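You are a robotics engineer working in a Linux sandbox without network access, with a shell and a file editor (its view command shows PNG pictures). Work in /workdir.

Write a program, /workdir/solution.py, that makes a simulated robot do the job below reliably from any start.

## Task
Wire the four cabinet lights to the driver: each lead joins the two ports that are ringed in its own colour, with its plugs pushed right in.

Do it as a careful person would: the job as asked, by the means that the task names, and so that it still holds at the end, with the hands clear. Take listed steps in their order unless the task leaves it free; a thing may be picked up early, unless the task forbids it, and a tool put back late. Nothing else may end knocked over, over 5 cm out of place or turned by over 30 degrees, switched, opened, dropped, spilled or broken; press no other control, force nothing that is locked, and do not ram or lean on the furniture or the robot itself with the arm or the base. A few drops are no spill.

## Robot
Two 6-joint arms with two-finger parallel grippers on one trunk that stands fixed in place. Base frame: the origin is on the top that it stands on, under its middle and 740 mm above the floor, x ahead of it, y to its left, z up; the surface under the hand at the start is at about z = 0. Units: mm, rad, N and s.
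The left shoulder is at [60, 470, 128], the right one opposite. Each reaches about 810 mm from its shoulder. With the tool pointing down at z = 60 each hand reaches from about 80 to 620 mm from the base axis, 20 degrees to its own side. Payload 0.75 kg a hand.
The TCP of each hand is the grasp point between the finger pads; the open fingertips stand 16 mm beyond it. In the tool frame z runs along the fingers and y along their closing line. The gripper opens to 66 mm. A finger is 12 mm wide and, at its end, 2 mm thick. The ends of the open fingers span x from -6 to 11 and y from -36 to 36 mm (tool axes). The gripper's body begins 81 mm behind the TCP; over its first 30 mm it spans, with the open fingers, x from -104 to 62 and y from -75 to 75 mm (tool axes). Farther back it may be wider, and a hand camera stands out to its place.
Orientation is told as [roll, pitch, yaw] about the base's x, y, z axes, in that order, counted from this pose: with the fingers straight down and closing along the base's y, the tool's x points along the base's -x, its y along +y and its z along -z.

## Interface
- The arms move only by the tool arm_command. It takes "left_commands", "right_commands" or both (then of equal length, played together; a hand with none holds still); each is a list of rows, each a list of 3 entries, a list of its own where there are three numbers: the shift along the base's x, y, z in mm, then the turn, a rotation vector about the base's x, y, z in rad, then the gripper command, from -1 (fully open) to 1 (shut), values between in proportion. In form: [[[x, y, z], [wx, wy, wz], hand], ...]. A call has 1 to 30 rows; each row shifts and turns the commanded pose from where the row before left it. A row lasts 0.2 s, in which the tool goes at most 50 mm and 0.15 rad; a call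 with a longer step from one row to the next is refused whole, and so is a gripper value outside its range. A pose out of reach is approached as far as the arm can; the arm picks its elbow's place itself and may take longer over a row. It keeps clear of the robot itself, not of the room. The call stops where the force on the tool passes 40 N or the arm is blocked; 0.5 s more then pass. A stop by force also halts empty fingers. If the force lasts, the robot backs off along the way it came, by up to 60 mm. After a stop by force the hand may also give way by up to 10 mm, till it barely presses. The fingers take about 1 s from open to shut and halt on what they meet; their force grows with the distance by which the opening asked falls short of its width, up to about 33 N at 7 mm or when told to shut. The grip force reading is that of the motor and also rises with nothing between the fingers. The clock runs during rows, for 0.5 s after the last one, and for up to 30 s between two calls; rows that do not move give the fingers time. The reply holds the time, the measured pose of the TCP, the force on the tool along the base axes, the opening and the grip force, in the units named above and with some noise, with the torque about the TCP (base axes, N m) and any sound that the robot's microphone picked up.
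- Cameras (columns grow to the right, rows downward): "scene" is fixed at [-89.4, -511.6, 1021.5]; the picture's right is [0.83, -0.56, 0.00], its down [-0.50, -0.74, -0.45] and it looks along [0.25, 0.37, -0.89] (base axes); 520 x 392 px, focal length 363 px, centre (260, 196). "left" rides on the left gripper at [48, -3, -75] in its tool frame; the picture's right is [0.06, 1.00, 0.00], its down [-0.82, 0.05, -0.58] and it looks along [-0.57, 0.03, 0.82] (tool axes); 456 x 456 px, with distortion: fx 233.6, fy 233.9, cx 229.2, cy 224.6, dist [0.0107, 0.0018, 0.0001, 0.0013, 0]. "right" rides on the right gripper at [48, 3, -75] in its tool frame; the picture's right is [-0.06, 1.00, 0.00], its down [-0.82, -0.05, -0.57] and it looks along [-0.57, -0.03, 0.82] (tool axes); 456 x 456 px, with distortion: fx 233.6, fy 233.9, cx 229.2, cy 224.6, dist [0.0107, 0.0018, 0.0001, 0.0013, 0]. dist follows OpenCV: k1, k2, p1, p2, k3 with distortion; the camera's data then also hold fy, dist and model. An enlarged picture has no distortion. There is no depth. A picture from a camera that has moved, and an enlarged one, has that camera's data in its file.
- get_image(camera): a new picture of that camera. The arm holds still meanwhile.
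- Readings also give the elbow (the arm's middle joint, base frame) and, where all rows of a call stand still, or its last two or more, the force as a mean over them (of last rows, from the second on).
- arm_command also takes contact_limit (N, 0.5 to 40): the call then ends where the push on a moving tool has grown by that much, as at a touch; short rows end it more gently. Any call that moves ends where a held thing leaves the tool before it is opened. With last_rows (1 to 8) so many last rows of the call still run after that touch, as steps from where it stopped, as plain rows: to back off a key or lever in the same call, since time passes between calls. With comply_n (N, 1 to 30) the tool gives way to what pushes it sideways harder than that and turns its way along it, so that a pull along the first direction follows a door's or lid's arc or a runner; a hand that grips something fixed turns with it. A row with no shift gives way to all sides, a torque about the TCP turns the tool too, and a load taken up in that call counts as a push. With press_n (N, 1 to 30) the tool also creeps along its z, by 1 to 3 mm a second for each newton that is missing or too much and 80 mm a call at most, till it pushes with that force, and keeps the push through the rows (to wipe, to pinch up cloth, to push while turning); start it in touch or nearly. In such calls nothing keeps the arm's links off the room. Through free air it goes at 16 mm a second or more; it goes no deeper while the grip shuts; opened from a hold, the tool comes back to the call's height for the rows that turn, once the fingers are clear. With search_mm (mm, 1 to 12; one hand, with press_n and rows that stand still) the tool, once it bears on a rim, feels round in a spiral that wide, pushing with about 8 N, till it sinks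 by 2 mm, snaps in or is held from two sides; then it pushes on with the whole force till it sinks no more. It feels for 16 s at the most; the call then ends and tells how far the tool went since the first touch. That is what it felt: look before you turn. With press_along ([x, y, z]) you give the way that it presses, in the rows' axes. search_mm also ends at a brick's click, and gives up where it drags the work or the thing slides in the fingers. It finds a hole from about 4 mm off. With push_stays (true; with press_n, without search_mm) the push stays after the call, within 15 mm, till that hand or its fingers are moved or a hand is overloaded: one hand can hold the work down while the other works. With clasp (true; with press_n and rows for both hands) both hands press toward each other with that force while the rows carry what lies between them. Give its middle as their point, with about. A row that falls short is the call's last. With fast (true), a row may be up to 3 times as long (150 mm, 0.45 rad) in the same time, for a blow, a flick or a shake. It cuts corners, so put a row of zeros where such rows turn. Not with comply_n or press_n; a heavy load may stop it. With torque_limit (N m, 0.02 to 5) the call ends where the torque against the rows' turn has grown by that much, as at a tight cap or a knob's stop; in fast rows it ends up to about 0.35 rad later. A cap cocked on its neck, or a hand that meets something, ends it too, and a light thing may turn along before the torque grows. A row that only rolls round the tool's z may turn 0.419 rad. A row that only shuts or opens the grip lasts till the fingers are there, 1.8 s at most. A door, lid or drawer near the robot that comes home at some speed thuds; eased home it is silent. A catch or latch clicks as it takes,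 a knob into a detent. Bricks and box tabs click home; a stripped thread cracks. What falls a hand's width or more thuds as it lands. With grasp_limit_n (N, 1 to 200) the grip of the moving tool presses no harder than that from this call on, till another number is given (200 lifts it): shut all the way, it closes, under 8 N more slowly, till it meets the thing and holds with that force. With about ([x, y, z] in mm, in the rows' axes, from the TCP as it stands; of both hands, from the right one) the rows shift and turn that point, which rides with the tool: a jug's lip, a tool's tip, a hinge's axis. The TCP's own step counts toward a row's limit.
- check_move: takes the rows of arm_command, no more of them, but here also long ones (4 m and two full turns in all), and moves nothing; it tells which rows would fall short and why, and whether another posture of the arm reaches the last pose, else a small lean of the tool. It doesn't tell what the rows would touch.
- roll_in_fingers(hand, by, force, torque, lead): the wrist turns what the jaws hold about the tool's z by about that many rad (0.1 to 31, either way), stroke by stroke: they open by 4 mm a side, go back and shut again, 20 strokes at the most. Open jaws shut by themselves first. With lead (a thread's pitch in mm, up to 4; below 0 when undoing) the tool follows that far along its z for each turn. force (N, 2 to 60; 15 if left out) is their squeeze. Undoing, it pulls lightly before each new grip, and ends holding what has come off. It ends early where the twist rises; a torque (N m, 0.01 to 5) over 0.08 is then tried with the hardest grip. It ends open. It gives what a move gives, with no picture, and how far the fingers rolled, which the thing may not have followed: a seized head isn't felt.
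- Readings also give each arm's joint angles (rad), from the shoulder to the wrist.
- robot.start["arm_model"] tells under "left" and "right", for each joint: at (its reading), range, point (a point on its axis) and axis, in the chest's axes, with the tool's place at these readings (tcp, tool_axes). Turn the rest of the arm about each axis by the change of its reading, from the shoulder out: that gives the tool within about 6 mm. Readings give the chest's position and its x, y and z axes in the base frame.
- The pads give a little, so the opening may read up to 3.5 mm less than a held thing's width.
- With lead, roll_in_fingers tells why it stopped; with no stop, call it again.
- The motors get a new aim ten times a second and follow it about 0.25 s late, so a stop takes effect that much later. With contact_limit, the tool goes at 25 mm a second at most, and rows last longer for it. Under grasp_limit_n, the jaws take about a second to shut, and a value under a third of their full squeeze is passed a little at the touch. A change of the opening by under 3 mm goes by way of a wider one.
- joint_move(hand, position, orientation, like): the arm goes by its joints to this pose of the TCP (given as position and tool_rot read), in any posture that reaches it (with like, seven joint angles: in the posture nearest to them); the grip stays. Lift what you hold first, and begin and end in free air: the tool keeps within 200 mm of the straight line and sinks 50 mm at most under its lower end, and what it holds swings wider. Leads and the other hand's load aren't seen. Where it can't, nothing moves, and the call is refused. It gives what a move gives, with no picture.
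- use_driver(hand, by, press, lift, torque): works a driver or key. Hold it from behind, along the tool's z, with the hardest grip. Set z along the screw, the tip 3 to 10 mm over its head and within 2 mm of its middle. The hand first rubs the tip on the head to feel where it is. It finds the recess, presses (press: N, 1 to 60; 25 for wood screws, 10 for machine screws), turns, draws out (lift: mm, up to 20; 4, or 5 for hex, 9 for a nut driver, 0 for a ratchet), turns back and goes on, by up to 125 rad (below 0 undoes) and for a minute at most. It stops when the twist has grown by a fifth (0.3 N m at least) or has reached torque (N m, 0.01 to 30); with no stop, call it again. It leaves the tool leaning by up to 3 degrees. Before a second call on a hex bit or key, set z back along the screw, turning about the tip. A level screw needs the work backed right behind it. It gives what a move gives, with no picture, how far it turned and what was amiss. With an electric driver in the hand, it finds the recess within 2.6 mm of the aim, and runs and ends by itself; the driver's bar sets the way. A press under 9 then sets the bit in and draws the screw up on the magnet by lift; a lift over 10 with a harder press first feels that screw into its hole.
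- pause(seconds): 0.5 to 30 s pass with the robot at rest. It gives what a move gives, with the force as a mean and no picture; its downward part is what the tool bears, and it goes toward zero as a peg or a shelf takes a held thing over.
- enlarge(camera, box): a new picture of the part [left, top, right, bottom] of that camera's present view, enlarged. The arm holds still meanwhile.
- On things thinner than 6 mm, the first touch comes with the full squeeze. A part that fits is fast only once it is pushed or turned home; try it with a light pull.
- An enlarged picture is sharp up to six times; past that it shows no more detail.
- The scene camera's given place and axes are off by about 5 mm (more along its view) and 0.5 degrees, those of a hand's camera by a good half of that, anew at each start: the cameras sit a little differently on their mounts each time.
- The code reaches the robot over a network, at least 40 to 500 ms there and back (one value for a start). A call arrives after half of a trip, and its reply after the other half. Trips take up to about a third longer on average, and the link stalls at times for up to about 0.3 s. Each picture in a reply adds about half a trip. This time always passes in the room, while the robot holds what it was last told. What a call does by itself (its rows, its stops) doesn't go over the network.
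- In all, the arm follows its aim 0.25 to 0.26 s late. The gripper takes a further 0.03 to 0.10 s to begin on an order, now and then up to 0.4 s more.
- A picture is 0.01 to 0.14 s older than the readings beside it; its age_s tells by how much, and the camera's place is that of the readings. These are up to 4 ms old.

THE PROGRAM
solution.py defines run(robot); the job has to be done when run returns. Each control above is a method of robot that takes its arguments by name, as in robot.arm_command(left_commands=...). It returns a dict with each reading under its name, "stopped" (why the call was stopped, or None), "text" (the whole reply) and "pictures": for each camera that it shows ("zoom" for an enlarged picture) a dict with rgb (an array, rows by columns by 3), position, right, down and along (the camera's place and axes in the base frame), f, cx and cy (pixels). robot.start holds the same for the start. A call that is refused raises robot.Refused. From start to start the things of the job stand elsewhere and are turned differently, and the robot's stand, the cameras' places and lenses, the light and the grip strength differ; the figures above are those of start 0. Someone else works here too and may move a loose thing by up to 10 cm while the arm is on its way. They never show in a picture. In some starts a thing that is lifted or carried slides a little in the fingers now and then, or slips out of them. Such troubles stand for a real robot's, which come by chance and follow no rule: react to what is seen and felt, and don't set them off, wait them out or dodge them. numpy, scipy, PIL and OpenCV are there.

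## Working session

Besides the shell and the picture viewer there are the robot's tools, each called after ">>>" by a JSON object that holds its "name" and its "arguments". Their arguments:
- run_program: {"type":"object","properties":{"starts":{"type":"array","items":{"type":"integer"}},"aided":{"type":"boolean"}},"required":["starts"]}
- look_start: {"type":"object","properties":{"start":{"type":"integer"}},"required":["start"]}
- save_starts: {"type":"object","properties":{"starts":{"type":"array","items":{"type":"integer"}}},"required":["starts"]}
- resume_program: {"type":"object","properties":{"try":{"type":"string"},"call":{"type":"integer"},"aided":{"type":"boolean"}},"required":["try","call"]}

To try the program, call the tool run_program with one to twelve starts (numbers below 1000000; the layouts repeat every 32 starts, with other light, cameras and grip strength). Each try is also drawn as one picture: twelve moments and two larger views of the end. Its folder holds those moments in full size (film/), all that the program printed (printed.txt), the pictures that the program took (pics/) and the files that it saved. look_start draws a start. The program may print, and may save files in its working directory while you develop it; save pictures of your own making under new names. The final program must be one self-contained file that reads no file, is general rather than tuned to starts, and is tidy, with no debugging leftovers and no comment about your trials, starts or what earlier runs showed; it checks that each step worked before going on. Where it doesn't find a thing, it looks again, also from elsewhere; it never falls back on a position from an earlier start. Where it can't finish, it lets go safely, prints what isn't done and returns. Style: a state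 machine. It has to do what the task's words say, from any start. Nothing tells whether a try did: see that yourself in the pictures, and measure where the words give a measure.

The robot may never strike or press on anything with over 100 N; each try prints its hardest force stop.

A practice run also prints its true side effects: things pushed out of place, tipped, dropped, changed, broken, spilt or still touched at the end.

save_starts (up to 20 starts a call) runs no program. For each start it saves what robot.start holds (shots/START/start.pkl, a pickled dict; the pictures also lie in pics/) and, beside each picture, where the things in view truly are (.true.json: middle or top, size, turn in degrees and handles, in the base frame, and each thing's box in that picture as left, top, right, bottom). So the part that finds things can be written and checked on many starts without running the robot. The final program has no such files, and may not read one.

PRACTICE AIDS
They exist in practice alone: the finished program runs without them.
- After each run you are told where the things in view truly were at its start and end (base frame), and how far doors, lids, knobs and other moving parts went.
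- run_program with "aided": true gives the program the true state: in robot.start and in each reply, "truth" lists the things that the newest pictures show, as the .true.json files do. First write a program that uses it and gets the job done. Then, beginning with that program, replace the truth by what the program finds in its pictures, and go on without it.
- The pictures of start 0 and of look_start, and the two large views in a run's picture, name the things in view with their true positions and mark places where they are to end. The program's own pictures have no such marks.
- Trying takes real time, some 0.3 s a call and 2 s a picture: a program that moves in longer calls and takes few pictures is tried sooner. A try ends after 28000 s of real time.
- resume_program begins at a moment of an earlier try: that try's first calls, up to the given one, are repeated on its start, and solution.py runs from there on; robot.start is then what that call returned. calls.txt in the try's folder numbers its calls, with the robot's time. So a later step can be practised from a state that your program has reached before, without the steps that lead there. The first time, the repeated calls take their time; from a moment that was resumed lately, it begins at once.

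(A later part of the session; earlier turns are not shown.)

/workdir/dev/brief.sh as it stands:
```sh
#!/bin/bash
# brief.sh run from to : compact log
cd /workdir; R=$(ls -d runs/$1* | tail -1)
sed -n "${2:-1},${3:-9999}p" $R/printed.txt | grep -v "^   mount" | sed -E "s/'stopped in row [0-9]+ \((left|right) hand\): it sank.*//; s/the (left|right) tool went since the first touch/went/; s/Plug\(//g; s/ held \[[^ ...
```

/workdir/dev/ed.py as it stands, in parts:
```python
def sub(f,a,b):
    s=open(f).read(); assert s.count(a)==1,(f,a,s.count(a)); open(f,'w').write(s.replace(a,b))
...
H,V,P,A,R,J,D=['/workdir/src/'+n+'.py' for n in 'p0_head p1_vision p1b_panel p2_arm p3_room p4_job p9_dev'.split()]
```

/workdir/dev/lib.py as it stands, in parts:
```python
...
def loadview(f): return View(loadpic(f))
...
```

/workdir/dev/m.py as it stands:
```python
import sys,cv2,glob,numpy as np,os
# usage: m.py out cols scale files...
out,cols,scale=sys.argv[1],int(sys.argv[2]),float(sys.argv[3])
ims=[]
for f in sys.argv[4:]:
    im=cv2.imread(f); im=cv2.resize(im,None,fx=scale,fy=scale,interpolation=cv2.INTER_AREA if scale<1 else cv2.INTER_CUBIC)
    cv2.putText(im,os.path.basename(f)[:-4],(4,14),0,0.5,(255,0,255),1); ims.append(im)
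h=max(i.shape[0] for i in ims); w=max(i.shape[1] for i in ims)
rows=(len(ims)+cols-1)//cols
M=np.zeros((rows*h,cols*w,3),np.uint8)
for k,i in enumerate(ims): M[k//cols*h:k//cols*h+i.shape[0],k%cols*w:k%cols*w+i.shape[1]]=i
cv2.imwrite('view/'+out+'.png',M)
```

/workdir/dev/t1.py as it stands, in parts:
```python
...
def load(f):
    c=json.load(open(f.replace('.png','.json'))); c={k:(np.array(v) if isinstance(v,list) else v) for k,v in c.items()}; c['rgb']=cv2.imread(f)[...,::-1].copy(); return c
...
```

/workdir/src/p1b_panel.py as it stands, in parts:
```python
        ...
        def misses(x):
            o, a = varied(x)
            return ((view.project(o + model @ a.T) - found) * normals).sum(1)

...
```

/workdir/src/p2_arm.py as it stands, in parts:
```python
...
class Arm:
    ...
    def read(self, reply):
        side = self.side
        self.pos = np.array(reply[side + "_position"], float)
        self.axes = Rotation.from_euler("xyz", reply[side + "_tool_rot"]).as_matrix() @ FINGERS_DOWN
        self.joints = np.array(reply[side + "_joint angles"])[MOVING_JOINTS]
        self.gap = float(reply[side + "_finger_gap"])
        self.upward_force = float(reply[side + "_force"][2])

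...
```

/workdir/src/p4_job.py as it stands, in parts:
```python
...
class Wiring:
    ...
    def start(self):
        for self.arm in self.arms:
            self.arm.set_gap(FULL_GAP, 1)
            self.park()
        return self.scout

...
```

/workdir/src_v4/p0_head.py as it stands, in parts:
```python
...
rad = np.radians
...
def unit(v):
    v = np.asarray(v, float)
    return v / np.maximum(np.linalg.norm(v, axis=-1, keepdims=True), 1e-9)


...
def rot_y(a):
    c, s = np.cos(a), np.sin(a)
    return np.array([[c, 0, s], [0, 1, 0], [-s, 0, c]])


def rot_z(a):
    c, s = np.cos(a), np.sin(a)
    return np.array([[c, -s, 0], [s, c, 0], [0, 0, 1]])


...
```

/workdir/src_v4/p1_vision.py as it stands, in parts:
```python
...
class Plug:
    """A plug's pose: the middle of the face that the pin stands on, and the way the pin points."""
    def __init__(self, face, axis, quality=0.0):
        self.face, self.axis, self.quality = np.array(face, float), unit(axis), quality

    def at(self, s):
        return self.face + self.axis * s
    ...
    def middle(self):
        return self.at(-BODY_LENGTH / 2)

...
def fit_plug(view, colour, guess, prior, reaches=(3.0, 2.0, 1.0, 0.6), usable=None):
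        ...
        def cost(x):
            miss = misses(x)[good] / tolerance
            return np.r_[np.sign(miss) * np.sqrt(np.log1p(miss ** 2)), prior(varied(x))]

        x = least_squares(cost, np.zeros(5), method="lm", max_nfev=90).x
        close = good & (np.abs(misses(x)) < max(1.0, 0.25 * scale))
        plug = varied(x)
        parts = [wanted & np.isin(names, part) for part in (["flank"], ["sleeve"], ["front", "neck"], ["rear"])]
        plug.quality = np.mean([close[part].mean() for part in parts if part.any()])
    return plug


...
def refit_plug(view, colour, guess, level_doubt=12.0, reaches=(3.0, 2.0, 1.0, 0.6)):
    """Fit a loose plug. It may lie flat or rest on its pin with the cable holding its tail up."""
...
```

View /workdir/view/a.png

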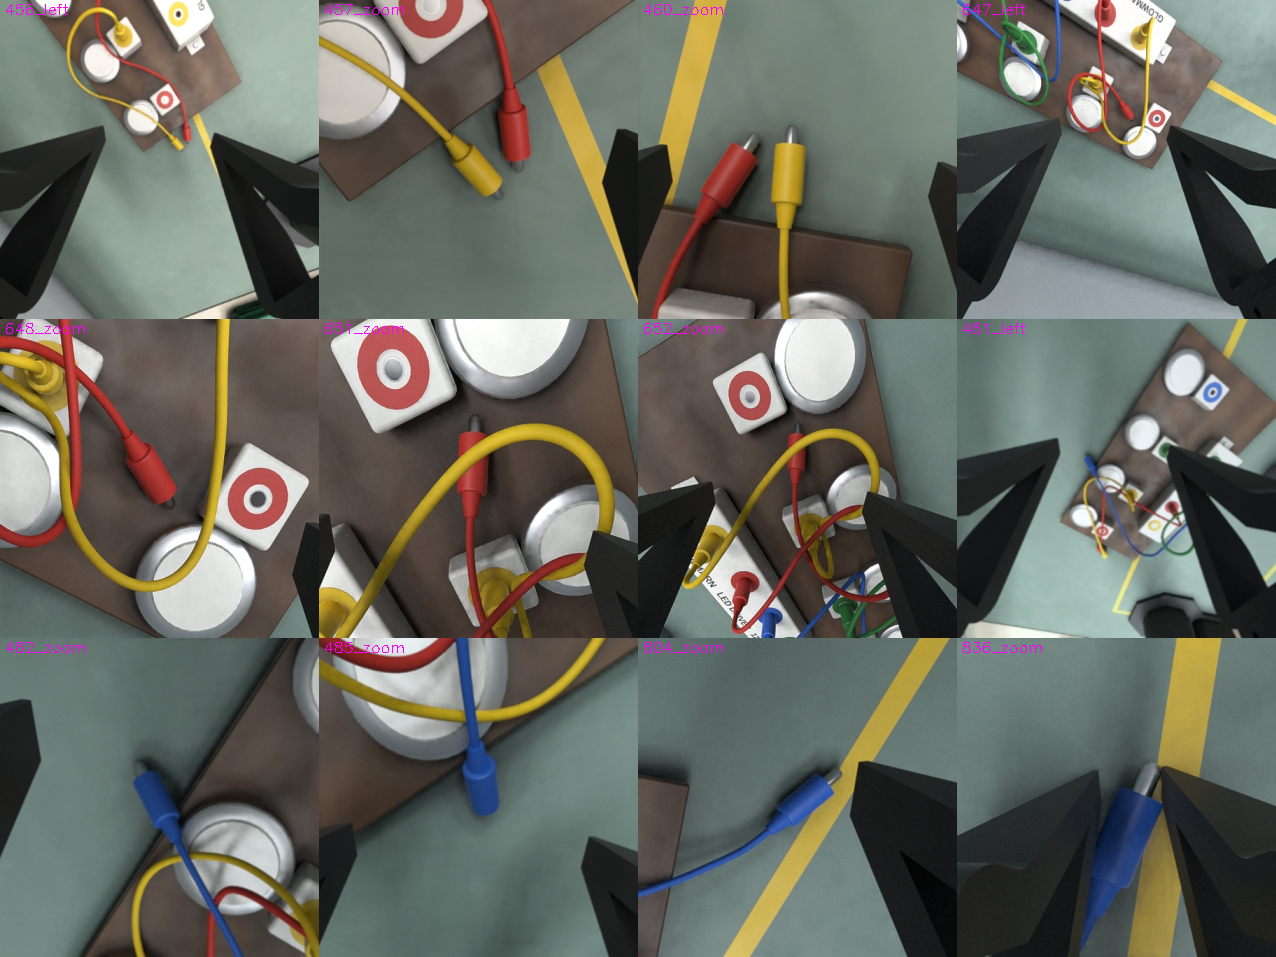

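```bash
cd /workdir; cat > dev/second.py <<'E'
import re,glob,sys,numpy as np
for R in sorted(glob.glob('/workdir/runs/%s_*'%sys.argv[1]),key=lambda r:int(r.split('start')[1])):
    L=open(R+'/printed.txt').read().split('\n'); seen=set(); out=[]; pan=None; cur=None; seated={}
    PORTS = np.array([[u, -50.0] for u in (-75, -25, 25, 75)]+ [[u, 23.0] for u in (-150, -50, 50, 150)])
    for l in L:
        m=re.match(r'   panel \(array\(\[(.*?)\]\), (-?\d+)',l)
        if m: pan=(np.array([float(x) for x in m[1].split(',')])[:2],np.radians(float(m[2])))
        m=re.match(r'== (\w+) t(\d+) pic\d+ (\w+) (\w+) (\w+)',l)
        if m: cur=m.groups()
        if 'SEATED' in l: seated.setdefault(cur[3],int(cur[4]))
        m=re.match(r'   spot (\w+) \[Plug\(\[(.*?)\] brg (-?\d+) dip (-?\d+)',l)
        if m and m[1] in seated and m[1] not in seen and cur[0]=='find':
            seen.add(m[1]); p=np.array([float(x) for x in m[2].split()]); c,s=np.cos(pan[1]),np.sin(pan[1]); Rm=np.array([[c,-s],[s,c]])
            a=pan[0]+Rm@PORTS[seated[m[1]]]; d=p[:2]-a; uv=(p[:2]-pan[0])@Rm
            out.append('%s uv(%4.0f,%4.0f) r%3.0f b%4.0f h%4s d%2s'%(m[1][0],*uv,np.hypot(*d),np.degrees(np.arctan2(d[1],d[0])),m[3],m[4]))
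    print(R.split('start')[1].rjust(3),' | '.join(out))
E
python3 dev/second.py 024; sed -n 1,66p runs/024_start3/printed.txt | grep -v mount | cut -c1-140
```

```text
  0 g uv( 222, 108) r192 b -83 h-100 d-5 | b uv( -41, 120) r182 b   3 h -63 d 4
  1 g uv( 275,  13) r225 b -88 h -80 d 6 | b uv( 233, -76) r210 b -93 h-109 d12 | y uv(-240,  43) r191 b  92 h 103 d17
  2 g uv( 238,  36) r189 b -73 h -42 d-2 | b uv( 232, -78) r208 b -85 h-107 d10 | y uv(-238,  -0) r190 b 108 h  94 d13 | r uv(-159, 123) r219 b  49 h  70 d18
  3 y uv(-261, -33) r218 b 101 h  79 d 8 | r uv( -95,  78) r146 b  26 h -26 d 9 | g uv( 203, 167) r210 b -52 h -73 d-6 | b uv( 259, -37) r234 b -92 h-105 d 8
  4 g uv( 218,  79) r177 b -87 h-113 d31 | b uv( 236, -23) r213 b -98 h-108 d11 | y uv(-245, -43) r206 b  98 h 103 d23
  5 g uv( 237,  51) r189 b -87 h -98 d20 | b uv( 228, -39) r204 b -91 h-118 d23 | y uv(-265, -94) r245 b 114 h 117 d 6 | r uv(-113,  39) r126 b  41 h  60 d-5
  8 g uv( 256,  56) r208 b -85 h -94 d12 | b uv( 233, -57) r208 b -97 h -85 d14 | y uv(-275,   6) r226 b  87 h  93 d 9 | r uv(-247,  -7) r226 b  72 h  82 d13
  9 g uv( 267, 153) r253 b -74 h -95 d-1 | b uv(  71, 121) r177 b -30 h -60 d-2
 10 g uv( 249, -22) r205 b -87 h-101 d32 | b uv( 212,  -8) r192 b -60 h -90 d-2 | y uv(-269,  16) r219 b 104 h  95 d17 | r uv(-246,   7) r228 b  89 h  88 d 8
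 11 g uv( 142, -62) r125 b-115 h-128 d-3 | b uv( 174,-123) r166 b -98 h-126 d16
 12 g uv( 263, 127) r236 b -67 h -97 d 1 | b uv( 233, -26) r210 b -86 h-107 d16 | y uv(-237,  52) r189 b  78 h  84 d20 | r uv(-286, -24) r262 b  80 h 103 d 1
 13 
== start t0 pic0 left None None
== scout t8 pic0 right None None
   spot red [Plug([408.9 423.3  -5.2] brg -103 dip 4 q1.00), Plug([366.4 433.8  -0.4] brg -104 dip 5 q0.93)]
   spot yellow [Plug([253.7 407.6   7.1] brg -107 dip 3 q1.00), Plug([215.8 418.2  18.2] brg -105 dip -3 q1.00)]
   spot green [Plug([287.4 683.5  10.7] brg -3 dip -3 q0.83)]
   spot blue []
   spot blue [Plug([ 283.3 -371.2  -11.6] brg 108 dip 10 q1.00), Plug([ 235.8 -372.7  -14. ] brg 105 dip 8 q1.00)]
== survey t23 pic7 left None None
   panel (array([262.3,  22.7,   9.5]), -94, '?rbgrygb')
   panel (array([260.6,  28.3,  -5.7]), -93, 'yrbgrygb')
== choose t31 pic9 left None None
== find t31 pic9 left green 3
   spot green []
   spot green []
   spot green []
   spot green []
   spot green []
   spot green []
   spot green []
   spot green []
   spot green []
   spot green []
Setback: no loose green plug is to be seen
== recover t126 pic36 left green 3
== survey t126 pic36 left green 3
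   panel (array([263.4,  24.5,   7.8]), -94, 'yrbgrygb')
== choose t132 pic37 left green 3
== find t132 pic37 left green 3
   spot green []
   spot green []
   spot green []
   spot green []
   spot green []
   spot green []
   spot green []
   spot green [Plug([ 371.5 -394.7    3.8] brg 48 dip 6 q0.79)]
== approach t211 pic64 left green 3
Setback: no grip on the green plug is within reach
== recover t211 pic64 left green 3
== survey t211 pic64 left green 3
   panel (array([266. ,  34.7,  -1.5]), -93, 'yrbgrygb')
== choose t218 pic65 left green 3
== find t218 pic65 left green 3
Setback: the left arm has no place to look from
== recover t218 pic65 left green 3
== survey t218 pic65 left green 3
```

```bash
cd /workdir; W=150 dev/brief.sh 024_start9 228 262; python3 - <<'E'
import pickle
d=pickle.load(open('/workdir/shots/0/start.pkl','rb')); print(d['arm_model']['right']['range'])
E
```

```text
 spot blue []
 spot blue [[362 -24 9] brg -60 dip -2 q0.85)]
== approach t425 pic114 right blue 7
 again [360 -22 10] brg -54 dip 2 q0.76) tool [356 -15 88 ]
 angle 0
== grasp t432 pic115 right blue 7
 again [360 -21 8] brg -53 dip 14 q0.70) tool [351 -10 47]
 again [358 -19 3] brg -51 dip 35 q0.96) tool [355 -13 24]
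 again [357 -20 3] brg -51 dip 30 q0.85) tool [355 -15 23]
 again [357 -19 3] brg -51 dip 30 q0.90) tool [356 -15 22]
 again [357 -20 3] brg -51 dip 30 q0.90) tool [355 -14 23]
 again [357 -20 3] brg -51 dip 32 q0.73) tool [355 -14 23]
== sweep_out t444 pic122 right blue 7
 angle 0
== grasp t453 pic122 right blue 7
Setback: the blue plug isn't where it was
== recover t453 pic124 right blue 7
== survey t457 pic124 right blue 7
 panel (array([262.1, 76.5, -1]), -106, 'yrbgrygb')
== choose t464 pic125 right blue 7
== find t464 pic125 right blue 7
 spot blue [[376 -7 5] brg -43 dip -6 q0.96)]
== approach t470 pic127 right blue 7
 again [374 -6 8 ] brg -39 dip -5 q0.76) tool [346 -27 121]
 angle 0
== grasp t479 pic128 right blue 7
 again [373 -5 6 ] brg -34 dip 8 q0.81) tool [371 11 55]
 r t482 n7 [373 12 54] F [0 2 3] gap 27 q5 1.94 ['stopped in row 7 (right hand): the arm was blocked; the commanded pose is now the measured one']
Setback: a move of the right arm ended early
== recover t482 pic129 right blue 7
 r t483 n7 [372 11 50] F [-0 -2 -2] gap 27 q5 1.94 ['right hand out of reach, approached as far as the arm can: row 1 (row 1: joint 2, 3 at its end (1
Setback: a move of the right arm ended early
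[[-3.05433, 3.05433], [-1.81514, 1.22173], [0.0, 0.0], [0.03491, 3.10669], [-3.05433, 3.05433], [-1.8326, 2.19911], [-3.05433, 3.05433]]
```

```bash
cd /workdir; p(){ sed -n "$2,$3p" runs/024_start$1/printed.txt | grep -v mount | sed -E 's/ +/ /g; s/\[ /[/g' | cut -c1-125; echo; }; p 2 128 190; p 12 72 96
```

```text
 again Plug([484. -427.5 3.8] brg 93 dip 1 q0.98) tool [484.3 -451.8 32.1]
 again Plug([484.3 -426.6 3.2] brg 93 dip 2 q0.86) tool [484.3 -448. 14.3]
 again Plug([484.4 -426.5 3. ] brg 93 dip 3 q0.99) tool [484.8 -447.9 11.6]
 grip held [11.8 -0.2 20.5] ang 36.4 ahead 5.9 q0.65 True
== carry t263 pic67 right green 6
 grip held [11.4 -0.1 20.4] ang 41.6 ahead 5.7 q0.69 True
== align t275 pic68 right green 6
 port [368.2 -55.6 29.7] q0.87 off along 8.8 across 6.6 h 56.6 az -50 held [11.4 -0.1 20.4] ang 41.6 ahead 5.7 q0.69
 port [365.8 -54.5 29.6] q0.76 off along 2.8 across -0.0 h 20.1 az -50 held [11.4 -0.4 20.2] ang 41.6 ahead 5.6 q0.74
 port [365.8 -54.5 29.6] q0.76 off along 0.4 across -3.5 h 1.4 az -50 held [11.2 -0.2 20.9] ang 41.5 ahead 5.9 q0.68
 port [365.6 -54.2 30.2] q0.41 off along 0.5 across -1.5 h 4.0 az -50 held [11.2 -0.2 21. ] ang 41.5 ahead 6.0 q0.64
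 port [366. -55.1 30.8] q0.33 off along -1.1 across -1.5 h 2.8 az -50 held [11. -0.3 21.6] ang 41.4 ahead 6.2 q0.61
== insert t292 pic73 right green 6
 port [366. -55.1 30.8] q0.33 off along -0.6 across 0.1 h -2.2 az -50 held [10.5 -0.4 22.7] ang 41.3 ahead 6.6 q0.94
 port [366. -55.1 30.8] q0.33 off along -0.6 across 1.1 h -2.8 az -50 held [10.5 -0.3 22.8] ang 41.2 ahead 6.7 q0.85
== push t296 pic75 right green 6
 push [373.7 -61. 60.1] F 6.8 q5 1.32
 push [373.5 -61.2 60. ] F 4.7 q5 1.31
 push [373.3 -61.2 60. ] F 7.5 q5 1.30
 push [373.2 -61.1 60. ] F 8.6 q5 1.31
 push [373.2 -61.2 60. ] F 11.7 q5 1.31
 push [373.2 -61.2 59.9] F 12.5 q5 1.31
 push [372.9 -61.2 60. ] F 15.3 q5 1.31
 push [372.9 -61.2 60. ] F 15.8 q5 1.31
 push [372.8 -61.3 60. ] F 18.6 q5 1.31
 push [372.7 -61.4 60. ] F 20.5 q5 1.31
 push [372.7 -61.3 60. ] F 17.7 q5 1.32
 push [372.6 -61.4 59.9] F 25.3 q5 1.32
Setback: the green plug didn't snap in
== recover t308 pic75 right green 6
 grip held [11.6 -0.3 19.9] ang 41.0 ahead 5.5 q0.88 True
== carry t311 pic76 right green 6
 grip held [11.2 -0.1 21.1] ang 40.1 ahead 6.0 q0.62 True
== align t316 pic77 right green 6
 port [368.9 -55.2 30.6] q0.81 off along -1.4 across -4.3 h 31.8 az -30 held [11.2 -0.1 21.1] ang 40.1 ahead 6.0 q0.62
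 port [367.8 -54.5 29.8] q0.69 off along -1.6 across -0.5 h 20.0 az -30 held [10.7 -0.4 22.3] ang 40.0 ahead 6.4 q0.76
 port [367.8 -54.5 30. ] q0.52 off along -1.8 across -1.9 h 3.5 az -30 held [10.7 -0.4 22.5] ang 40.0 ahead 6.5 q0.80
 port [367.4 -54.6 29.9] q0.57 off along 1.8 across -0.7 h 5.3 az -30 held [10.7 -0.4 22.4] ang 40.0 ahead 6.5 q0.78
 port [367.5 -54.8 30. ] q0.41 off along -0.3 across -2.6 h 2.0 az -30 held [10.7 -0.4 22.5] ang 40.0 ahead 6.5 q0.80
== insert t333 pic82 right green 6
 port [369.5 -55.3 31. ] q0.48 off along -1.3 across 1.4 h 0.1 az -30 held [10.7 -0.5 22.5] ang 40.0 ahead 6.5 q0.76
 port [369.3 -55.4 30.9] q0.43 off along -1.2 across 0.3 h -2.6 az -30 held [10.7 -0.4 22.4] ang 40.0 ahead 6.5 q0.81
 port [368.8 -55.2 30.7] q0.43 off along -0.8 across 0.3 h -2.5 az -30 held [10.7 -0.5 22.5] ang 40.0 ahead 6.5 q0.79
 port [368.2 -54.9 30.3] q0.41 off along -0.1 across 0.4 h -2.3 az -30 held [10.7 -0.4 22.5] ang 40.0 ahead 6.5 q0.79
 port [368.8 -55.6 31. ] q0.39 off along -1.2 across 0.5 h -2.7 az -30 held [10.7 -0.5 22.4] ang 40.0 ahead 6.5 q0.80
== push t344 pic87 right green 6
 push [377.7 -58.7 59.8] F 11.2 q5 1.68
 push [377.1 -59.2 59.5] F 6.8 q5 1.66
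 push [377.2 -59.3 59.6] F 10.3 q5 1.67
 push [377. -59.4 59.5] F 13.4 q5 1.67
 push [376.9 -59.5 59.5] F 15.0 q5 1.67
 push [376.9 -59.7 59.5] F 16.8 q5 1.67
 push [377. -59.7 59.7] F 18.5 q5 1.68
 push [376.5 -59.6 59.9] F 15.5 q5 1.67
 push [376.7 -59.9 59.8] F 20.0 q5 1.68
 push [376.6 -60.1 59.7] F 24.8 q5 1.68
Setback: the green plug didn't snap in
== recover t355 pic87 right green 6
 grip held [11. -0.3 21.7] ang 38.6 ahead 6.2 q0.82 True
== survey t358 pic88 right green 6
 r t360 n20 [375.2 -69.1 228.1] F [-6.7 -4.1 -0.5] gap 11.2 q5 2.15 ['right hand out of reach, approached as far as the arm c
Setback: a move of the right arm ended early
== recover t360 pic88 right green 6

 again Plug([261.7 415.3 -0.1] brg -97 dip 4 q0.96) tool [266.2 436.5 9.6]
 again Plug([261.7 415. -0.7] brg -97 dip 6 q1.00) tool [263.7 435.5 10.6]
 grip held [11.2 0.1 19.6] ang 38.8 ahead 5.0 q1.00 True
== carry t198 pic47 left yellow 5
 grip held [12. 0. 18.2] ang 37.3 ahead 4.7 q0.92 True
== align t208 pic48 left yellow 5
 port [280.4 46.9 17. ] q0.54 off along 7.3 across -35.2 h 63.1 az 60 held [12. 0. 18.2] ang 37.3 ahead 4.7 q0.92
 port [269.2 44.7 18.8] q0.93 off along 7.9 across -10.7 h 17.2 az 60 held [11.9 -0.1 18.2] ang 37.3 ahead 4.6 q0.81
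 port [269.4 43.4 20.2] q0.91 off along 2.2 across -0.0 h 19.0 az 60 held [12. -0.1 18. ] ang 37.3 ahead 4.6 q0.74
 port [267.2 43.4 20.2] q0.54 off along 2.0 across -3.2 h 1.9 az 60 held [12. -0.1 18.2] ang 37.4 ahead 4.7 q0.81
 port [267.1 43.1 20.5] q0.57 off along 0.9 across -0.8 h 1.6 az 60 held [12. -0. 18.2] ang 37.3 ahead 4.7 q0.78
== insert t223 pic53 left yellow 5
 port [266.4 43.1 21.1] q0.50 off along -0.0 across 0.0 h -0.5 az 60 held [12. -0. 18.2] ang 37.3 ahead 4.7 q0.81
 port [266.4 43. 20.5] q0.39 off along 0.2 across 0.0 h -2.6 az 60 held [12. -0. 18.1] ang 37.2 ahead 4.7 q0.84
 port [266.2 42.9 20.8] q0.44 off along -0.9 across 0.2 h -2.9 az 60 held [11.7 -0.1 18.3] ang 37.1 ahead 4.5 q0.88
== push t229 pic56 left yellow 5
 push [265.6 47.2 47. ] F 8.5 q5 0.91
 push [265.2 46.9 46.6] F 10.1 q5 0.92
 push [265.2 46.9 46.5] F 12.3 q5 0.92
 push [265.2 46.7 46.3] F 15.6 q5 0.92
 push [265.1 46.2 45.6] F 17.3 q5 0.92
 push [264.9 46.3 45.2] F 20.9 q5 0.92
 push [265. 46.8 44.7] F 22.1 q5 0.92
 push [265.3 46.5 44.3] F 25.3 q5 0.92
Setback: the yellow plug didn't snap in
```

```bash
cd /workdir; cat > dev/mp.sh <<'E'
#!/bin/bash
# mp.sh cols scale run:pic,pic run:pic ...
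cd /workdir; c=$1; s=$2; shift 2; F=""
for a in "$@"; do R=$(ls -d runs/${a%%:*} | tail -1); L=($(ls $R/pics/*.png | tail -n +4)); for k in $(echo ${a##*:} | tr , ' '); do F="$F ${L[$((k-1))]}"; done; done
python3 dev/m.py a $c $s $F
E
chmod +x dev/mp.sh; dev/mp.sh 4 0.7 024_start2:69,71,73,75,78,82,84,87 024_start12:51,53,55,56
```

```text
(no output)
```

View /workdir/view/a.png

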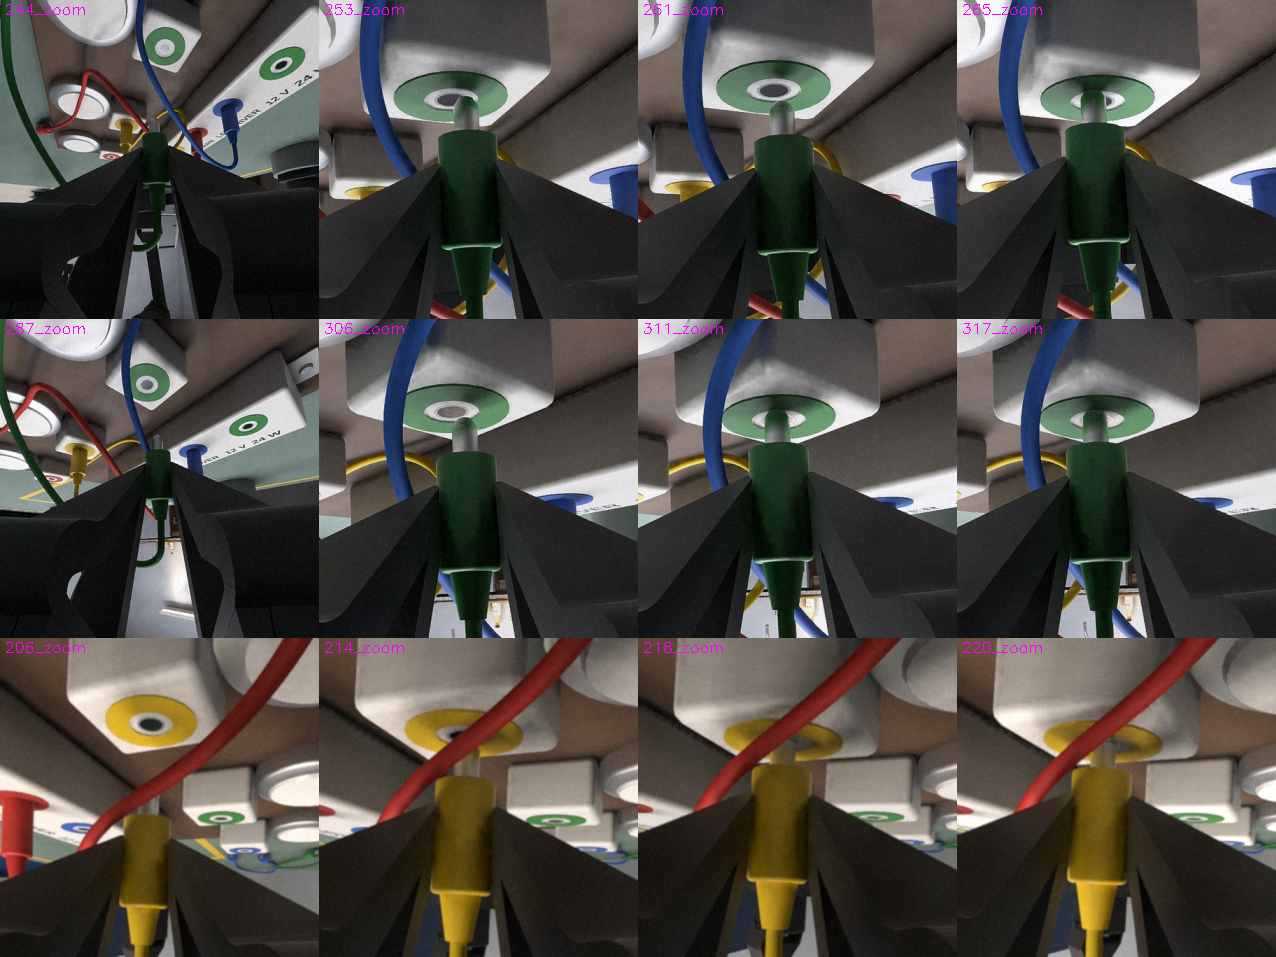

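```bash
cd /workdir; cp -r src src_v5; cat dev/ed.py; cat > dev/againset.py <<'E'
# collect (run, pic number, colour, side, plug as seen) for every 'again' and 'spot' line
import re,glob,pickle,sys,json,numpy as np
out=[]
for R in sorted(glob.glob('/workdir/runs/%s_*'%sys.argv[1]),key=lambda r:int(r.split('start')[1])):
    L=open(R+'/printed.txt').read().split('\n'); P=[None]+sorted(glob.glob(R+'/pics/*.png'))[3:]
    heads=[(i,re.match(r'== (\w+) t(\d+) pic(\d+) (\w+) (\w+) (\w+)',l)) for i,l in enumerate(L) if l.startswith('== ')]
    for (i,m),(j,m2) in zip(heads,heads[1:]):
        if m[1] not in('approach','grasp'): continue
        ag=[re.match(r'   again Plug\(\[(.*?)\] brg (-?\d+) dip (-?\d+) q([\d.]+)',l) for l in L[i:j]]; ag=[a for a in ag if a]
        n=int(m2[3])-int(m[3])-sum(l.startswith('   grip') for l in L[i:j])
        if n!=len(ag): continue
        for k,a in enumerate(ag):
            out.append(dict(run=R.split('/')[-1],pic=int(m[3])+k+1,f=P[int(m[3])+k+1],colour=m[5],side=m[4],state=m[1],k=k,face=[float(x) for x in a[1].split()],brg=float(a[2]),dip=float(a[3]),q=float(a[4])))
pickle.dump(out,open('/workdir/dev/again_%s.pkl'%sys.argv[1],'wb')); print(len(out))
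E
python3 dev/againset.py 024
```

```text
def sub(f,a,b):
    s=open(f).read(); assert s.count(a)==1,(f,a,s.count(a)); open(f,'w').write(s.replace(a,b))
def between(f,a,b,new):
    s=open(f).read(); i=s.index(a); j=s.index(b,i) if b else len(s); open(f,'w').write(s[:i]+new+s[j:])
H,V,P,A,R,J,D=['/workdir/src/'+n+'.py' for n in 'p0_head p1_vision p1b_panel p2_arm p3_room p4_job p9_dev'.split()]
522
```

```bash
cd /workdir; PYTHONPATH=dev python3 - <<'E'
from ed import *
sub(V,'''        plug.quality = np.mean([close[part].mean() for part in parts if part.any()])
''','''        plug.quality = np.mean([close[part].mean() for part in parts if part.any()])
        plug.misfit = np.mean(np.where(good, np.minimum(np.abs(misses(x)) / scale, 0.5), 0.5)[wanted])
''')
sub(V,'''unit(axis), quality
''','''unit(axis), quality
        self.misfit = 0.5
''')
E
cat > dev/t25.py <<'E'
exec(open('/workdir/dev/lib.py').read())
S=pickle.load(open('/workdir/dev/again_024.pkl','rb'))
sel=[s for s in S if s['state']=='approach' or s['k'] in(0,)]
import random; random.seed(1)
anch=[s for s in sel if abs(s['face'][1])<300]
for s in anch[::3]:
    v=loadview(s['f']); p=Plug(s['face'],rot_z(rad(s['brg']))@rot_y(rad(s['dip']))[:,0]); mid=p.middle
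    t=time.time(); r=[]
    for d in (0,20,40):
        ax=rot_z(rad(s['brg']))@rot_y(rad(d))[:,0]; g=Plug(mid+12*ax,ax); f=refit_plug(v,s['colour'],g)
        r.append('%3.0f q%.2f m%.3f z%3.0f'%(np.degrees(f.dip),f.quality,f.misfit,f.middle[2]))
    print(s['run'][9:],s['pic'],s['colour'][0],s['state'][0],'%3.0f q%.2f'%(s['dip'],s['q']),'|',' | '.join(r),'%.2fs'%(time.time()-t))
E
python3 dev/t25.py
```

```text
0 96 g a  -1 q0.92 |   4 q1.00 m0.071 z 10 |   4 q1.00 m0.071 z 10 |   4 q1.00 m0.072 z 10 0.23s
0 149 b a  36 q0.62 |  36 q0.62 m0.090 z 14 |  36 q0.60 m0.093 z 14 |  36 q0.60 m0.094 z 14 0.25s
1 105 b a   6 q1.00 |   6 q1.00 m0.052 z 12 |  11 q1.00 m0.044 z 12 |   6 q1.00 m0.052 z 12 0.29s
1 135 y a  -7 q0.84 |  19 q1.00 m0.059 z  6 |  19 q1.00 m0.058 z  6 |  19 q1.00 m0.059 z  6 0.24s
1 147 y a  -6 q0.75 |  19 q1.00 m0.056 z  5 |  19 q1.00 m0.056 z  5 |  18 q1.00 m0.055 z  5 0.25s
1 250 y a  19 q1.00 |  19 q1.00 m0.048 z  5 |  19 q1.00 m0.048 z  5 |  18 q1.00 m0.048 z  5 0.22s
1 259 y a  18 q1.00 |  18 q1.00 m0.057 z  5 |  18 q1.00 m0.057 z  5 |  18 q1.00 m0.056 z  5 0.25s
2 108 g a   2 q0.77 |  15 q0.96 m0.086 z 10 |  15 q0.96 m0.086 z 10 |  16 q0.96 m0.086 z 10 0.24s
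2 130 b a  -5 q1.00 |  -5 q1.00 m0.069 z 10 |   7 q0.75 m0.060 z 10 |  12 q1.00 m0.052 z  9 0.28s
2 152 y a  -6 q0.85 |  -6 q0.85 m0.106 z  0 |  14 q1.00 m0.052 z -0 |  14 q1.00 m0.052 z -0 0.21s
2 161 y g  11 q0.96 |  15 q1.00 m0.054 z  3 |  11 q0.96 m0.050 z  3 |  11 q0.96 m0.049 z  3 0.24s
2 181 r g  15 q1.00 |  15 q1.00 m0.060 z  7 |  16 q0.92 m0.058 z  7 |  14 q0.98 m0.063 z  7 0.67s
3 173 y a   5 q0.75 |   5 q0.75 m0.068 z  1 |  10 q1.00 m0.056 z  1 |  10 q1.00 m0.056 z  1 0.22s
3 192 r g   6 q1.00 |   6 q1.00 m0.041 z 12 |   6 q1.00 m0.041 z 12 |   6 q1.00 m0.040 z 12 0.19s
3 236 b a   2 q1.00 |   2 q1.00 m0.056 z  1 |   6 q1.00 m0.056 z  1 |   6 q1.00 m0.055 z  1 0.21s
3 251 b a   9 q0.99 |  -1 q0.00 m0.500 z -0 |   9 q0.99 m0.044 z -2 |   9 q0.99 m0.048 z -2 0.28s
4 82 g a   2 q0.91 |   2 q0.91 m0.113 z  7 |  23 q1.00 m0.070 z  6 |  23 q1.00 m0.070 z  6 0.23s
4 100 b g  15 q1.00 |  15 q1.00 m0.065 z  4 |  15 q1.00 m0.065 z  4 |  15 q1.00 m0.065 z  4 0.29s
4 130 y a  -5 q0.79 |  -5 q0.79 m0.155 z  7 |  26 q1.00 m0.055 z  6 |  26 q1.00 m0.054 z  6 0.27s
4 142 y a  -5 q0.83 |  26 q1.00 m0.056 z  7 |  26 q1.00 m0.056 z  7 |  26 q1.00 m0.055 z  7 0.22s
4 168 y a  -5 q0.79 |  -4 q0.81 m0.150 z  8 |  26 q1.00 m0.047 z  7 |  26 q1.00 m0.047 z  7 0.32s
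5 88 g a  -4 q0.95 |  20 q1.00 m0.071 z  3 |  20 q1.00 m0.071 z  3 |  20 q1.00 m0.071 z  3 0.23s
5 99 g a  -5 q0.94 |  -5 q0.94 m0.124 z  5 |  21 q1.00 m0.057 z  3 |  21 q0.98 m0.059 z  3 0.25s
5 123 b a  -4 q0.79 |  24 q1.00 m0.053 z  5 |  24 q1.00 m0.053 z  5 |  24 q1.00 m0.053 z  5 0.22s
5 132 b g   0 q0.65 |  22 q1.00 m0.040 z  7 |  22 q1.00 m0.040 z  7 |  22 q1.00 m0.040 z  7 0.25s
8 91 g a  15 q0.88 |  15 q0.88 m0.089 z  7 |  15 q0.88 m0.089 z  7 |  15 q0.88 m0.089 z  7 0.24s
8 107 b g  10 q0.88 |  10 q0.88 m0.087 z  8 |  10 q0.88 m0.086 z  8 |   7 q0.88 m0.094 z  8 0.28s
8 117 b g  -2 q1.00 |  -2 q1.00 m0.049 z  9 |  -2 q1.00 m0.049 z  9 |  -2 q1.00 m0.046 z  9 0.20s
8 163 r a   1 q0.98 |   1 q0.98 m0.070 z  3 |  12 q1.00 m0.055 z  4 |  16 q0.99 m0.048 z  3 0.23s
8 176 r a  -2 q0.92 |  -2 q0.92 m0.086 z  3 |  15 q1.00 m0.050 z  3 |  15 q1.00 m0.050 z  3 0.19s
8 221 r a  -2 q0.92 |  -2 q0.92 m0.087 z  3 |  14 q1.00 m0.053 z  2 |  14 q1.00 m0.053 z  2 0.19s
9 93 g a  -0 q0.98 |  -0 q0.98 m0.077 z  7 |  -1 q0.98 m0.077 z  7 |  -0 q0.98 m0.076 z  7 0.26s
9 115 b a   2 q0.76 |  33 q0.98 m0.083 z 12 |  33 q0.98 m0.083 z 12 |  33 q0.98 m0.083 z 12 0.20s
10 74 g a  -1 q0.73 |  -1 q0.73 m0.165 z  5 |  27 q0.96 m0.087 z  4 |  27 q0.96 m0.087 z  4 0.26s
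10 90 b g  16 q0.79 |  16 q0.79 m0.119 z 14 |  30 q1.00 m0.059 z 14 |  30 q1.00 m0.059 z 14 0.27s
10 121 y a  -4 q0.83 |  16 q0.96 m0.088 z  1 |  16 q0.96 m0.088 z  1 |  16 q0.96 m0.088 z  1 0.24s
10 141 r a  -1 q0.94 |  -1 q0.94 m0.073 z -1 |  -1 q0.94 m0.072 z -1 |  15 q1.00 m0.073 z -1 0.25s
10 153 r a  -1 q0.88 |  -1 q0.88 m0.075 z -0 |   8 q0.96 m0.081 z  1 |  15 q0.97 m0.080 z -0 0.34s
10 171 r g   9 q1.00 |  10 q1.00 m0.042 z  3 |  10 q1.00 m0.042 z  3 |  10 q1.00 m0.042 z  3 0.26s
11 116 g g  -6 q0.85 |  -6 q0.85 m0.087 z 18 |  -6 q0.85 m0.088 z 18 |  -6 q0.83 m0.087 z 18 0.29s
11 137 g g   7 q0.78 |   7 q0.78 m0.072 z  6 |   7 q0.78 m0.071 z  6 |   7 q0.78 m0.071 z  6 0.34s
11 159 b g   3 q0.71 |   3 q0.70 m0.152 z  1 |   4 q0.70 m0.151 z  1 |   3 q0.70 m0.152 z  1 0.28s
11 173 b a   2 q1.00 |   2 q1.00 m0.043 z  2 |   2 q1.00 m0.041 z  2 |   5 q1.00 m0.049 z  2 0.23s
11 190 b a   7 q0.98 |   7 q0.98 m0.070 z  1 |   7 q0.98 m0.071 z  1 |   8 q1.00 m0.070 z  1 0.30s
11 212 b g  11 q0.81 |  11 q0.81 m0.104 z  5 |  11 q0.81 m0.104 z  5 |  11 q0.81 m0.104 z  5 0.33s
11 224 b g   6 q0.88 |   6 q0.88 m0.091 z  3 |   6 q0.88 m0.093 z  3 |   6 q0.88 m0.092 z  3 0.29s
12 113 g g   2 q0.94 |   1 q0.99 m0.054 z 11 |   2 q0.95 m0.063 z 11 |  40 q0.00 m0.500 z  6 0.25s
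12 153 y a  18 q1.00 |  18 q1.00 m0.057 z 16 |  18 q1.00 m0.055 z 16 |  38 q0.71 m0.140 z 16 0.31s
12 172 r g   3 q1.00 |   3 q1.00 m0.048 z 10 |  -3 q0.77 m0.069 z 10 |   3 q1.00 m0.049 z 10 0.28s
```

```bash
cd /workdir; grep -n "panel (" runs/024_start8/printed.txt | head -16 | cut -c1-70; p(){ sed -n "$2,$3p" runs/024_start$1/printed.txt | grep -v mount | sed -E 's/ +/ /g; s/\[ /[/g' | cut -c1-125; echo; }; p 8 226 275
```

```text
12:   panel (array([283.6,  21. ,  -1. ]), -92, 'yrb?ry?b')
13:   panel (array([281.6,  21.3,   7.1]), -93, 'yrb?ry?b')
14:   panel (array([276.1,  15.8,   4.7]), -94, 'yrb?ry?b')
15:   panel (array([279.1,  17.5,   3.4]), -94, 'yrbgrygb')
53:   panel (array([275. ,  11.7,   4.8]), -93, 'yrbgrygb')
86:   panel (array([275.5,  11.9,   5.4]), -93, 'yrbgrygb')
89:   panel (array([266.8,  26.7,   3. ]), -94, 'yrbgrygb')
128:   panel (array([264. ,  19.7,   3.5]), -94, 'yrbgrygb')
170:   panel (array([259.9,  16. ,   3.6]), -94, 'yrbgrygb')
202:   panel (array([258.1,  20.5,   1.5]), -95, 'yrbgrygb')
223:   panel (array([259. ,  16.3,   3.1]), -94, 'yrbgrygb')
265:   panel (array([248.5,  15.6,   3.3]), -99, 'yrbgrygb')
291:   panel (array([244.1,  13.5,   1.4]), -99, 'yrbgrygb')
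294:   panel (array([258.6,   2.7,   1. ]), -97, 'yrbgrygb')
326:   panel (array([259.7,   3.5,   6.9]), -97, 'yrbgrygb')
337:   panel (array([246.5,  -6. ,   9. ]), -99, 'yrbgrygb')
 spot blue [Plug([104.2 -199. -0.2] brg -107 dip 5 q0.88)]
== approach t526 pic115 right blue 7
 again Plug([106. -202.5 5.6] brg -106 dip 1 q0.96) tool [109.6 -180.8 89.9]
 angle 24
== grasp t535 pic116 right blue 7
 again Plug([106.2 -201.8 8.7] brg -106 dip -2 q1.00) tool [112. -185.7 37.7]
 again Plug([106. -201.4 8.8] brg -106 dip -2 q1.00) tool [109.8 -182.2 19.6]
 again Plug([105.9 -201.4 8.9] brg -106 dip -2 q1.00) tool [110.8 -181.9 17.4]
 again Plug([106. -201.5 9. ] brg -106 dip -3 q0.96) tool [111.4 -182.3 17.4]
 grip held [13.1 -0.1 17.9] ang 26.3 ahead 5.4 q0.88 True
== carry t546 pic121 right blue 7
 grip held [13.5 -0.1 16.7] ang 26.6 ahead 5.2 q0.95 True
== align t556 pic122 right blue 7
 port [278.9 -130.8 36.1] q1.00 off along 2.8 across -11.3 h 41.0 az -60 held [13.5 -0.1 16.7] ang 26.6 ahead 5.2 q0.95
 port [281.5 -130.9 37.8] q0.65 off along -1.6 across -4.1 h 17.6 az -60 held [13. -0.1 18.1] ang 26.6 ahead 5.4 q0.94
 port [282.5 -130.6 37.8] q0.57 off along 1.3 across -3.2 h 2.6 az -60 held [12.9 -0.1 18.3] ang 26.6 ahead 5.4 q0.90
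 port [282.3 -130.8 38. ] q0.63 off along 1.2 across -2.1 h 2.7 az -60 held [12.9 -0.1 18.4] ang 26.5 ahead 5.5 q0.85
 port [282.4 -130.6 37.9] q0.63 off along 1.4 across -2.6 h 3.6 az -60 held [12.9 -0.2 18.3] ang 26.5 ahead 5.4 q0.90
== insert t569 pic127 right blue 7
 port [283.2 -131.7 38.3] q0.31 off along -2.9 across 0.1 h -2.6 az -60 held [13. -0.2 18.2] ang 26.6 ahead 5.5 q0.83
 port [283.1 -131.9 38.3] q0.35 off along -3.3 across -0.1 h -3.2 az -60 held [12.9 -0.2 18.6] ang 26.7 ahead 5.5 q0.88
== push t573 pic129 right blue 7
 push [290. -136.2 63.4] F 6.3 q5 1.27
 push [289.8 -136.8 63.2] F 2.3 q5 1.27
 push [289.5 -137.2 63.2] F 1.7 q5 1.26
 push [289.8 -136.8 61.7] F 8.4 q5 1.27
 push [290.1 -137.2 60.9] F 8.4 q5 1.27
 push [291.2 -139.3 59.9] F 8.2 q5 1.26
 push [291.1 -139.6 59.6] F 11.6 q5 1.26
 push [291.1 -139.7 59.6] F 15.3 q5 1.26
 push [291. -139.8 59.5] F 20.0 q5 1.26
 push [291. -139.8 59.5] F 22.0 q5 1.26
 push [290.9 -139.5 59. ] F 26.0 q5 1.27
Setback: the blue plug didn't snap in
== recover t587 pic129 right blue 7
 grip held [11.2 -0.2 18.6] ang 33.9 ahead 4.2 q0.79 True
== survey t590 pic130 right blue 7
 panel None
 panel (array([248.5, 15.6, 3.3]), -99, 'yrbgrygb')
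 examine 5 pic133 q0.48 True 
== carry t601 pic133 right blue 7
 grip held [11.3 -0.3 18.4] ang 38.1 ahead 4.3 q0.96 True
== align t610 pic134 right blue 7
 port [250.4 -136.8 35.6] q1.00 off along 0.7 across -4.5 h 39.0 az -90 held [11.3 -0.3 18.4] ang 38.1 ahead 4.3 q0.96
 port [253. -136.2 37.6] q0.80 off along 0.6 across -4.1 h 18.4 az -90 held [10.9 -0.3 19.4] ang 38.1 ahead 4.6 q0.92
 port [253.9 -136.4 37.8] q0.67 off along 3.4 across -2.3 h 2.3 az -90 held [11.3 -0.3 18.4] ang 38.1 ahead 4.3 q0.98
 port [254. -136.5 37.7] q0.70 off along 1.4 across -1.5 h 4.2 az -90 held [11.3 -0.3 18.3] ang 38.1 ahead 4.2 q0.90
 port [254.1 -136.5 37.9] q0.74 off along 2.1 across -0.7 h 2.4 az -90 held [11.4 -0.3 18.2] ang 38.1 ahead 4.2 q0.94
== insert t624 pic139 right blue 7
```

```bash
cd /workdir; dev/mp.sh 4 0.7 024_start8:113,122,124,126,127,128,129,130,132,134,137,139; grep -n "" runs/024_start8/calls.txt | sed -n '455,490p' | cut -c1-200
```

```text
455:455 627.6 s arm_command
456:456 628.0 s enlarge
457:457 629.5 s arm_command
458:458 630.5 s arm_command
459:459 631.7 s arm_command
460:460 632.7 s arm_command
461:461 633.7 s arm_command
462:462 634.9 s arm_command
463:463 635.9 s arm_command
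464:464 637.9 s arm_command
465:465 639.1 s arm_command
466:466 640.8 s arm_command
467:467 641.0 s enlarge
468:468 642.9 s arm_command
469:469 644.5 s arm_command
470:470 644.9 s check_move
471:471 650.7 s arm_command
472:472 651.0 s get_image
473:473 651.9 s check_move
474:474 658.7 s arm_command
475:475 660.3 s arm_command
476:476 661.3 s arm_command
477:477 661.7 s check_move
478:478 665.5 s arm_command
479:479 665.8 s get_image
480:480 666.6 s check_move
481:481 669.0 s arm_command
482:482 669.3 s get_image
483:483 669.8 s enlarge
484:484 671.4 s check_move
485:485 678.0 s arm_command
486:486 678.2 s enlarge
487:487 680.1 s arm_command
488:488 681.9 s arm_command
489:489 682.2 s enlarge
490:490 684.4 s arm_command
```

View /workdir/view/a.png

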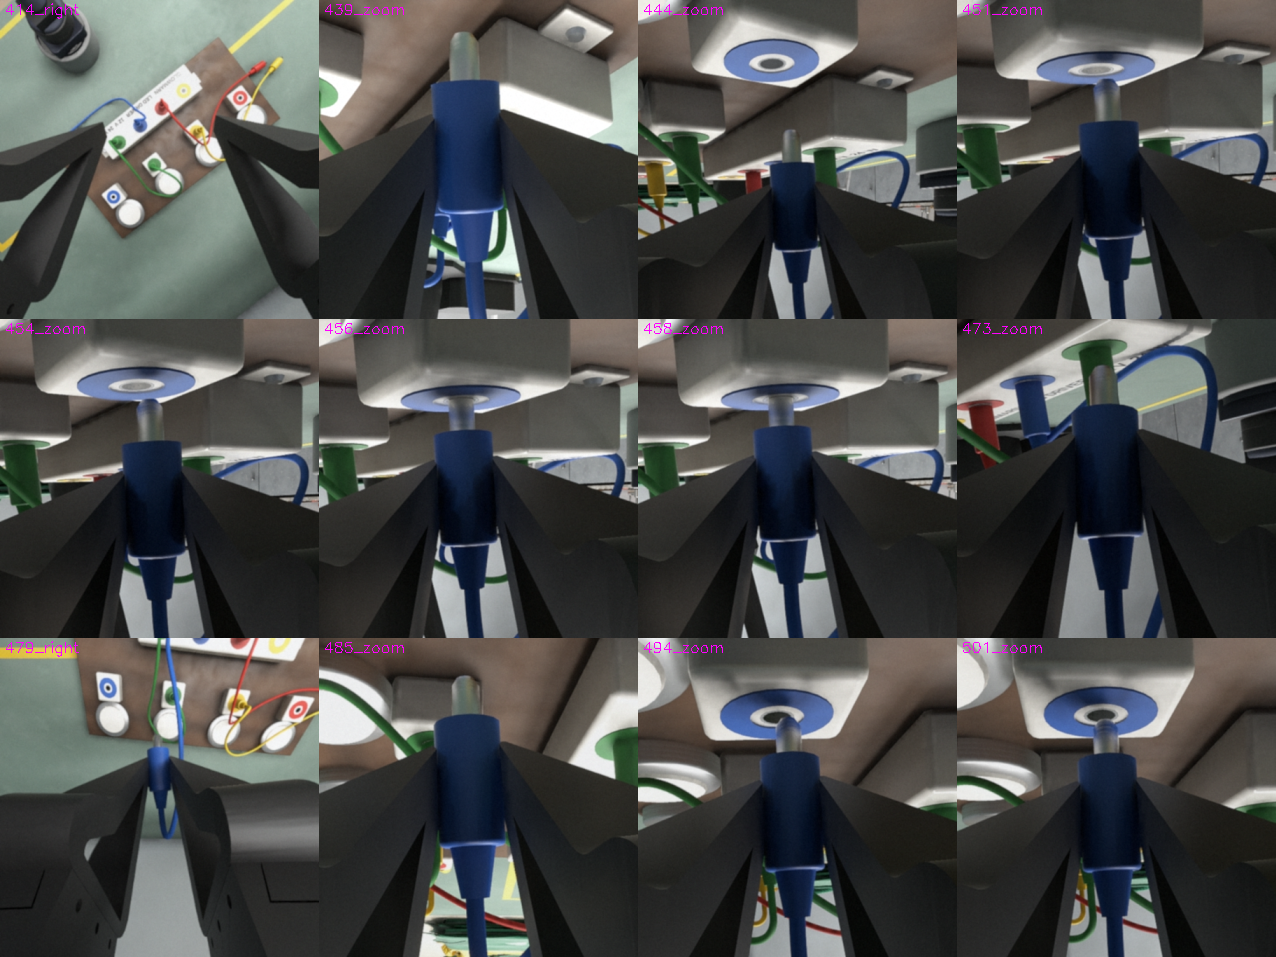

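```bash
cd /workdir; grep -n -E "SEATED|examine|snap'|pop" runs/024_start10/printed.txt | cut -c1-110 | head -24; grep -n -E "SEATED|examine" runs/024_start5/printed.txt | cut -c1-110| head -8;  grep -n -E "SEATED|examine" runs/024_start8/printed.txt | cut -c1-110| head -2; ls runs/024_start10; ls runs/024_start10/film | tail -4
```

```text
41:      l t70 n2 [217.9 -34.2  59. ] F [ 4.6 -6.  11.9] gap 11.2 q5 0.65 ['heard: snap']
43:    SEATED red off along -0.5 across -0.9 h -9.8
45:    examine 1 pic23 q0.56 True 
75:      l t130 n1 [284.2   5.1  51.9] F [ 1.  -4.3  9.3] gap 11.2 q5 0.98 ['heard: snap']
77:    SEATED yellow off along -0.8 across -0.9 h -9.9
79:    examine 5 pic38 q0.48 True 
112:      r t201 n1 [ 233.9 -104.9   62.5] F [ 0.  -2.4  5.4] gap 11.5 q5 0.49 ['heard: snap']
114:    SEATED blue off along -1.6 across 1.3 h -10.6
116:    examine 2 pic56 q0.54 True 
145:      r t258 n1 [ 317.2 -106.2   56.5] F [-1.3  0.   9.7] gap 11.2 q5 1.37 ['heard: snap']
147:    SEATED green off along -1.7 across 1.6 h -11.0
149:    examine 6 pic70 q0.41 True 
176:      r t307 n1 [ 234.2 -150.8   58.8] F [ 0.   1.8 10.1] gap 11.2 q5 0.66 ['heard: snap']
178:    SEATED green off along -2.0 across 0.8 h -9.6
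180:    examine 3 pic85 q0.56 True 
218:      r t385 n2 [ 338.4 -202.3   57.3] F [0.2 1.  9.6] gap 11.5 q5 1.54 ['heard: snap']
220:    SEATED blue off along -1.1 across 1.5 h -10.2
222:    examine 7 pic107 q0.54 True 
284:      l t511 n1 [202.3   6.6  62. ] F [-0.7  6.6 10.5] gap 11.5 q5 0.71 ['heard: snap']
286:    SEATED yellow off along -0.4 across -0.1 h -9.8
288:    examine 0 pic137 q0.56 True 
401:      l t727 n1 [258.2 101.3  60.8] F [-5.8  5.6  8.5] gap 11.5 q5 1.03 ['heard: snap']
403:    SEATED red off along -1.3 across -0.8 h -9.3
405:    examine 4 pic189 q0.50 True 
43:    SEATED red off along -1.0 across 0.5 h -9.7
45:    examine 1 pic24 q0.54 True 
77:    SEATED yellow off along -0.4 across 1.1 h -8.7
79:    examine 5 pic41 None None 
116:    SEATED blue off along -1.9 across -2.4 h -10.2
118:    examine 2 pic59 q0.54 True 
172:    SEATED green off along -1.8 across -2.1 h -9.8
174:    examine 6 pic84 q0.54 True 
49:    SEATED red off along -1.8 across -0.6 h -9.8
51:    examine 1 pic32 q0.54 True 
calls.txt
film
film.png
pics
printed.txt
solution.py
08_420s.png
09_585s.png
10_688s.png
11_770s.png
```

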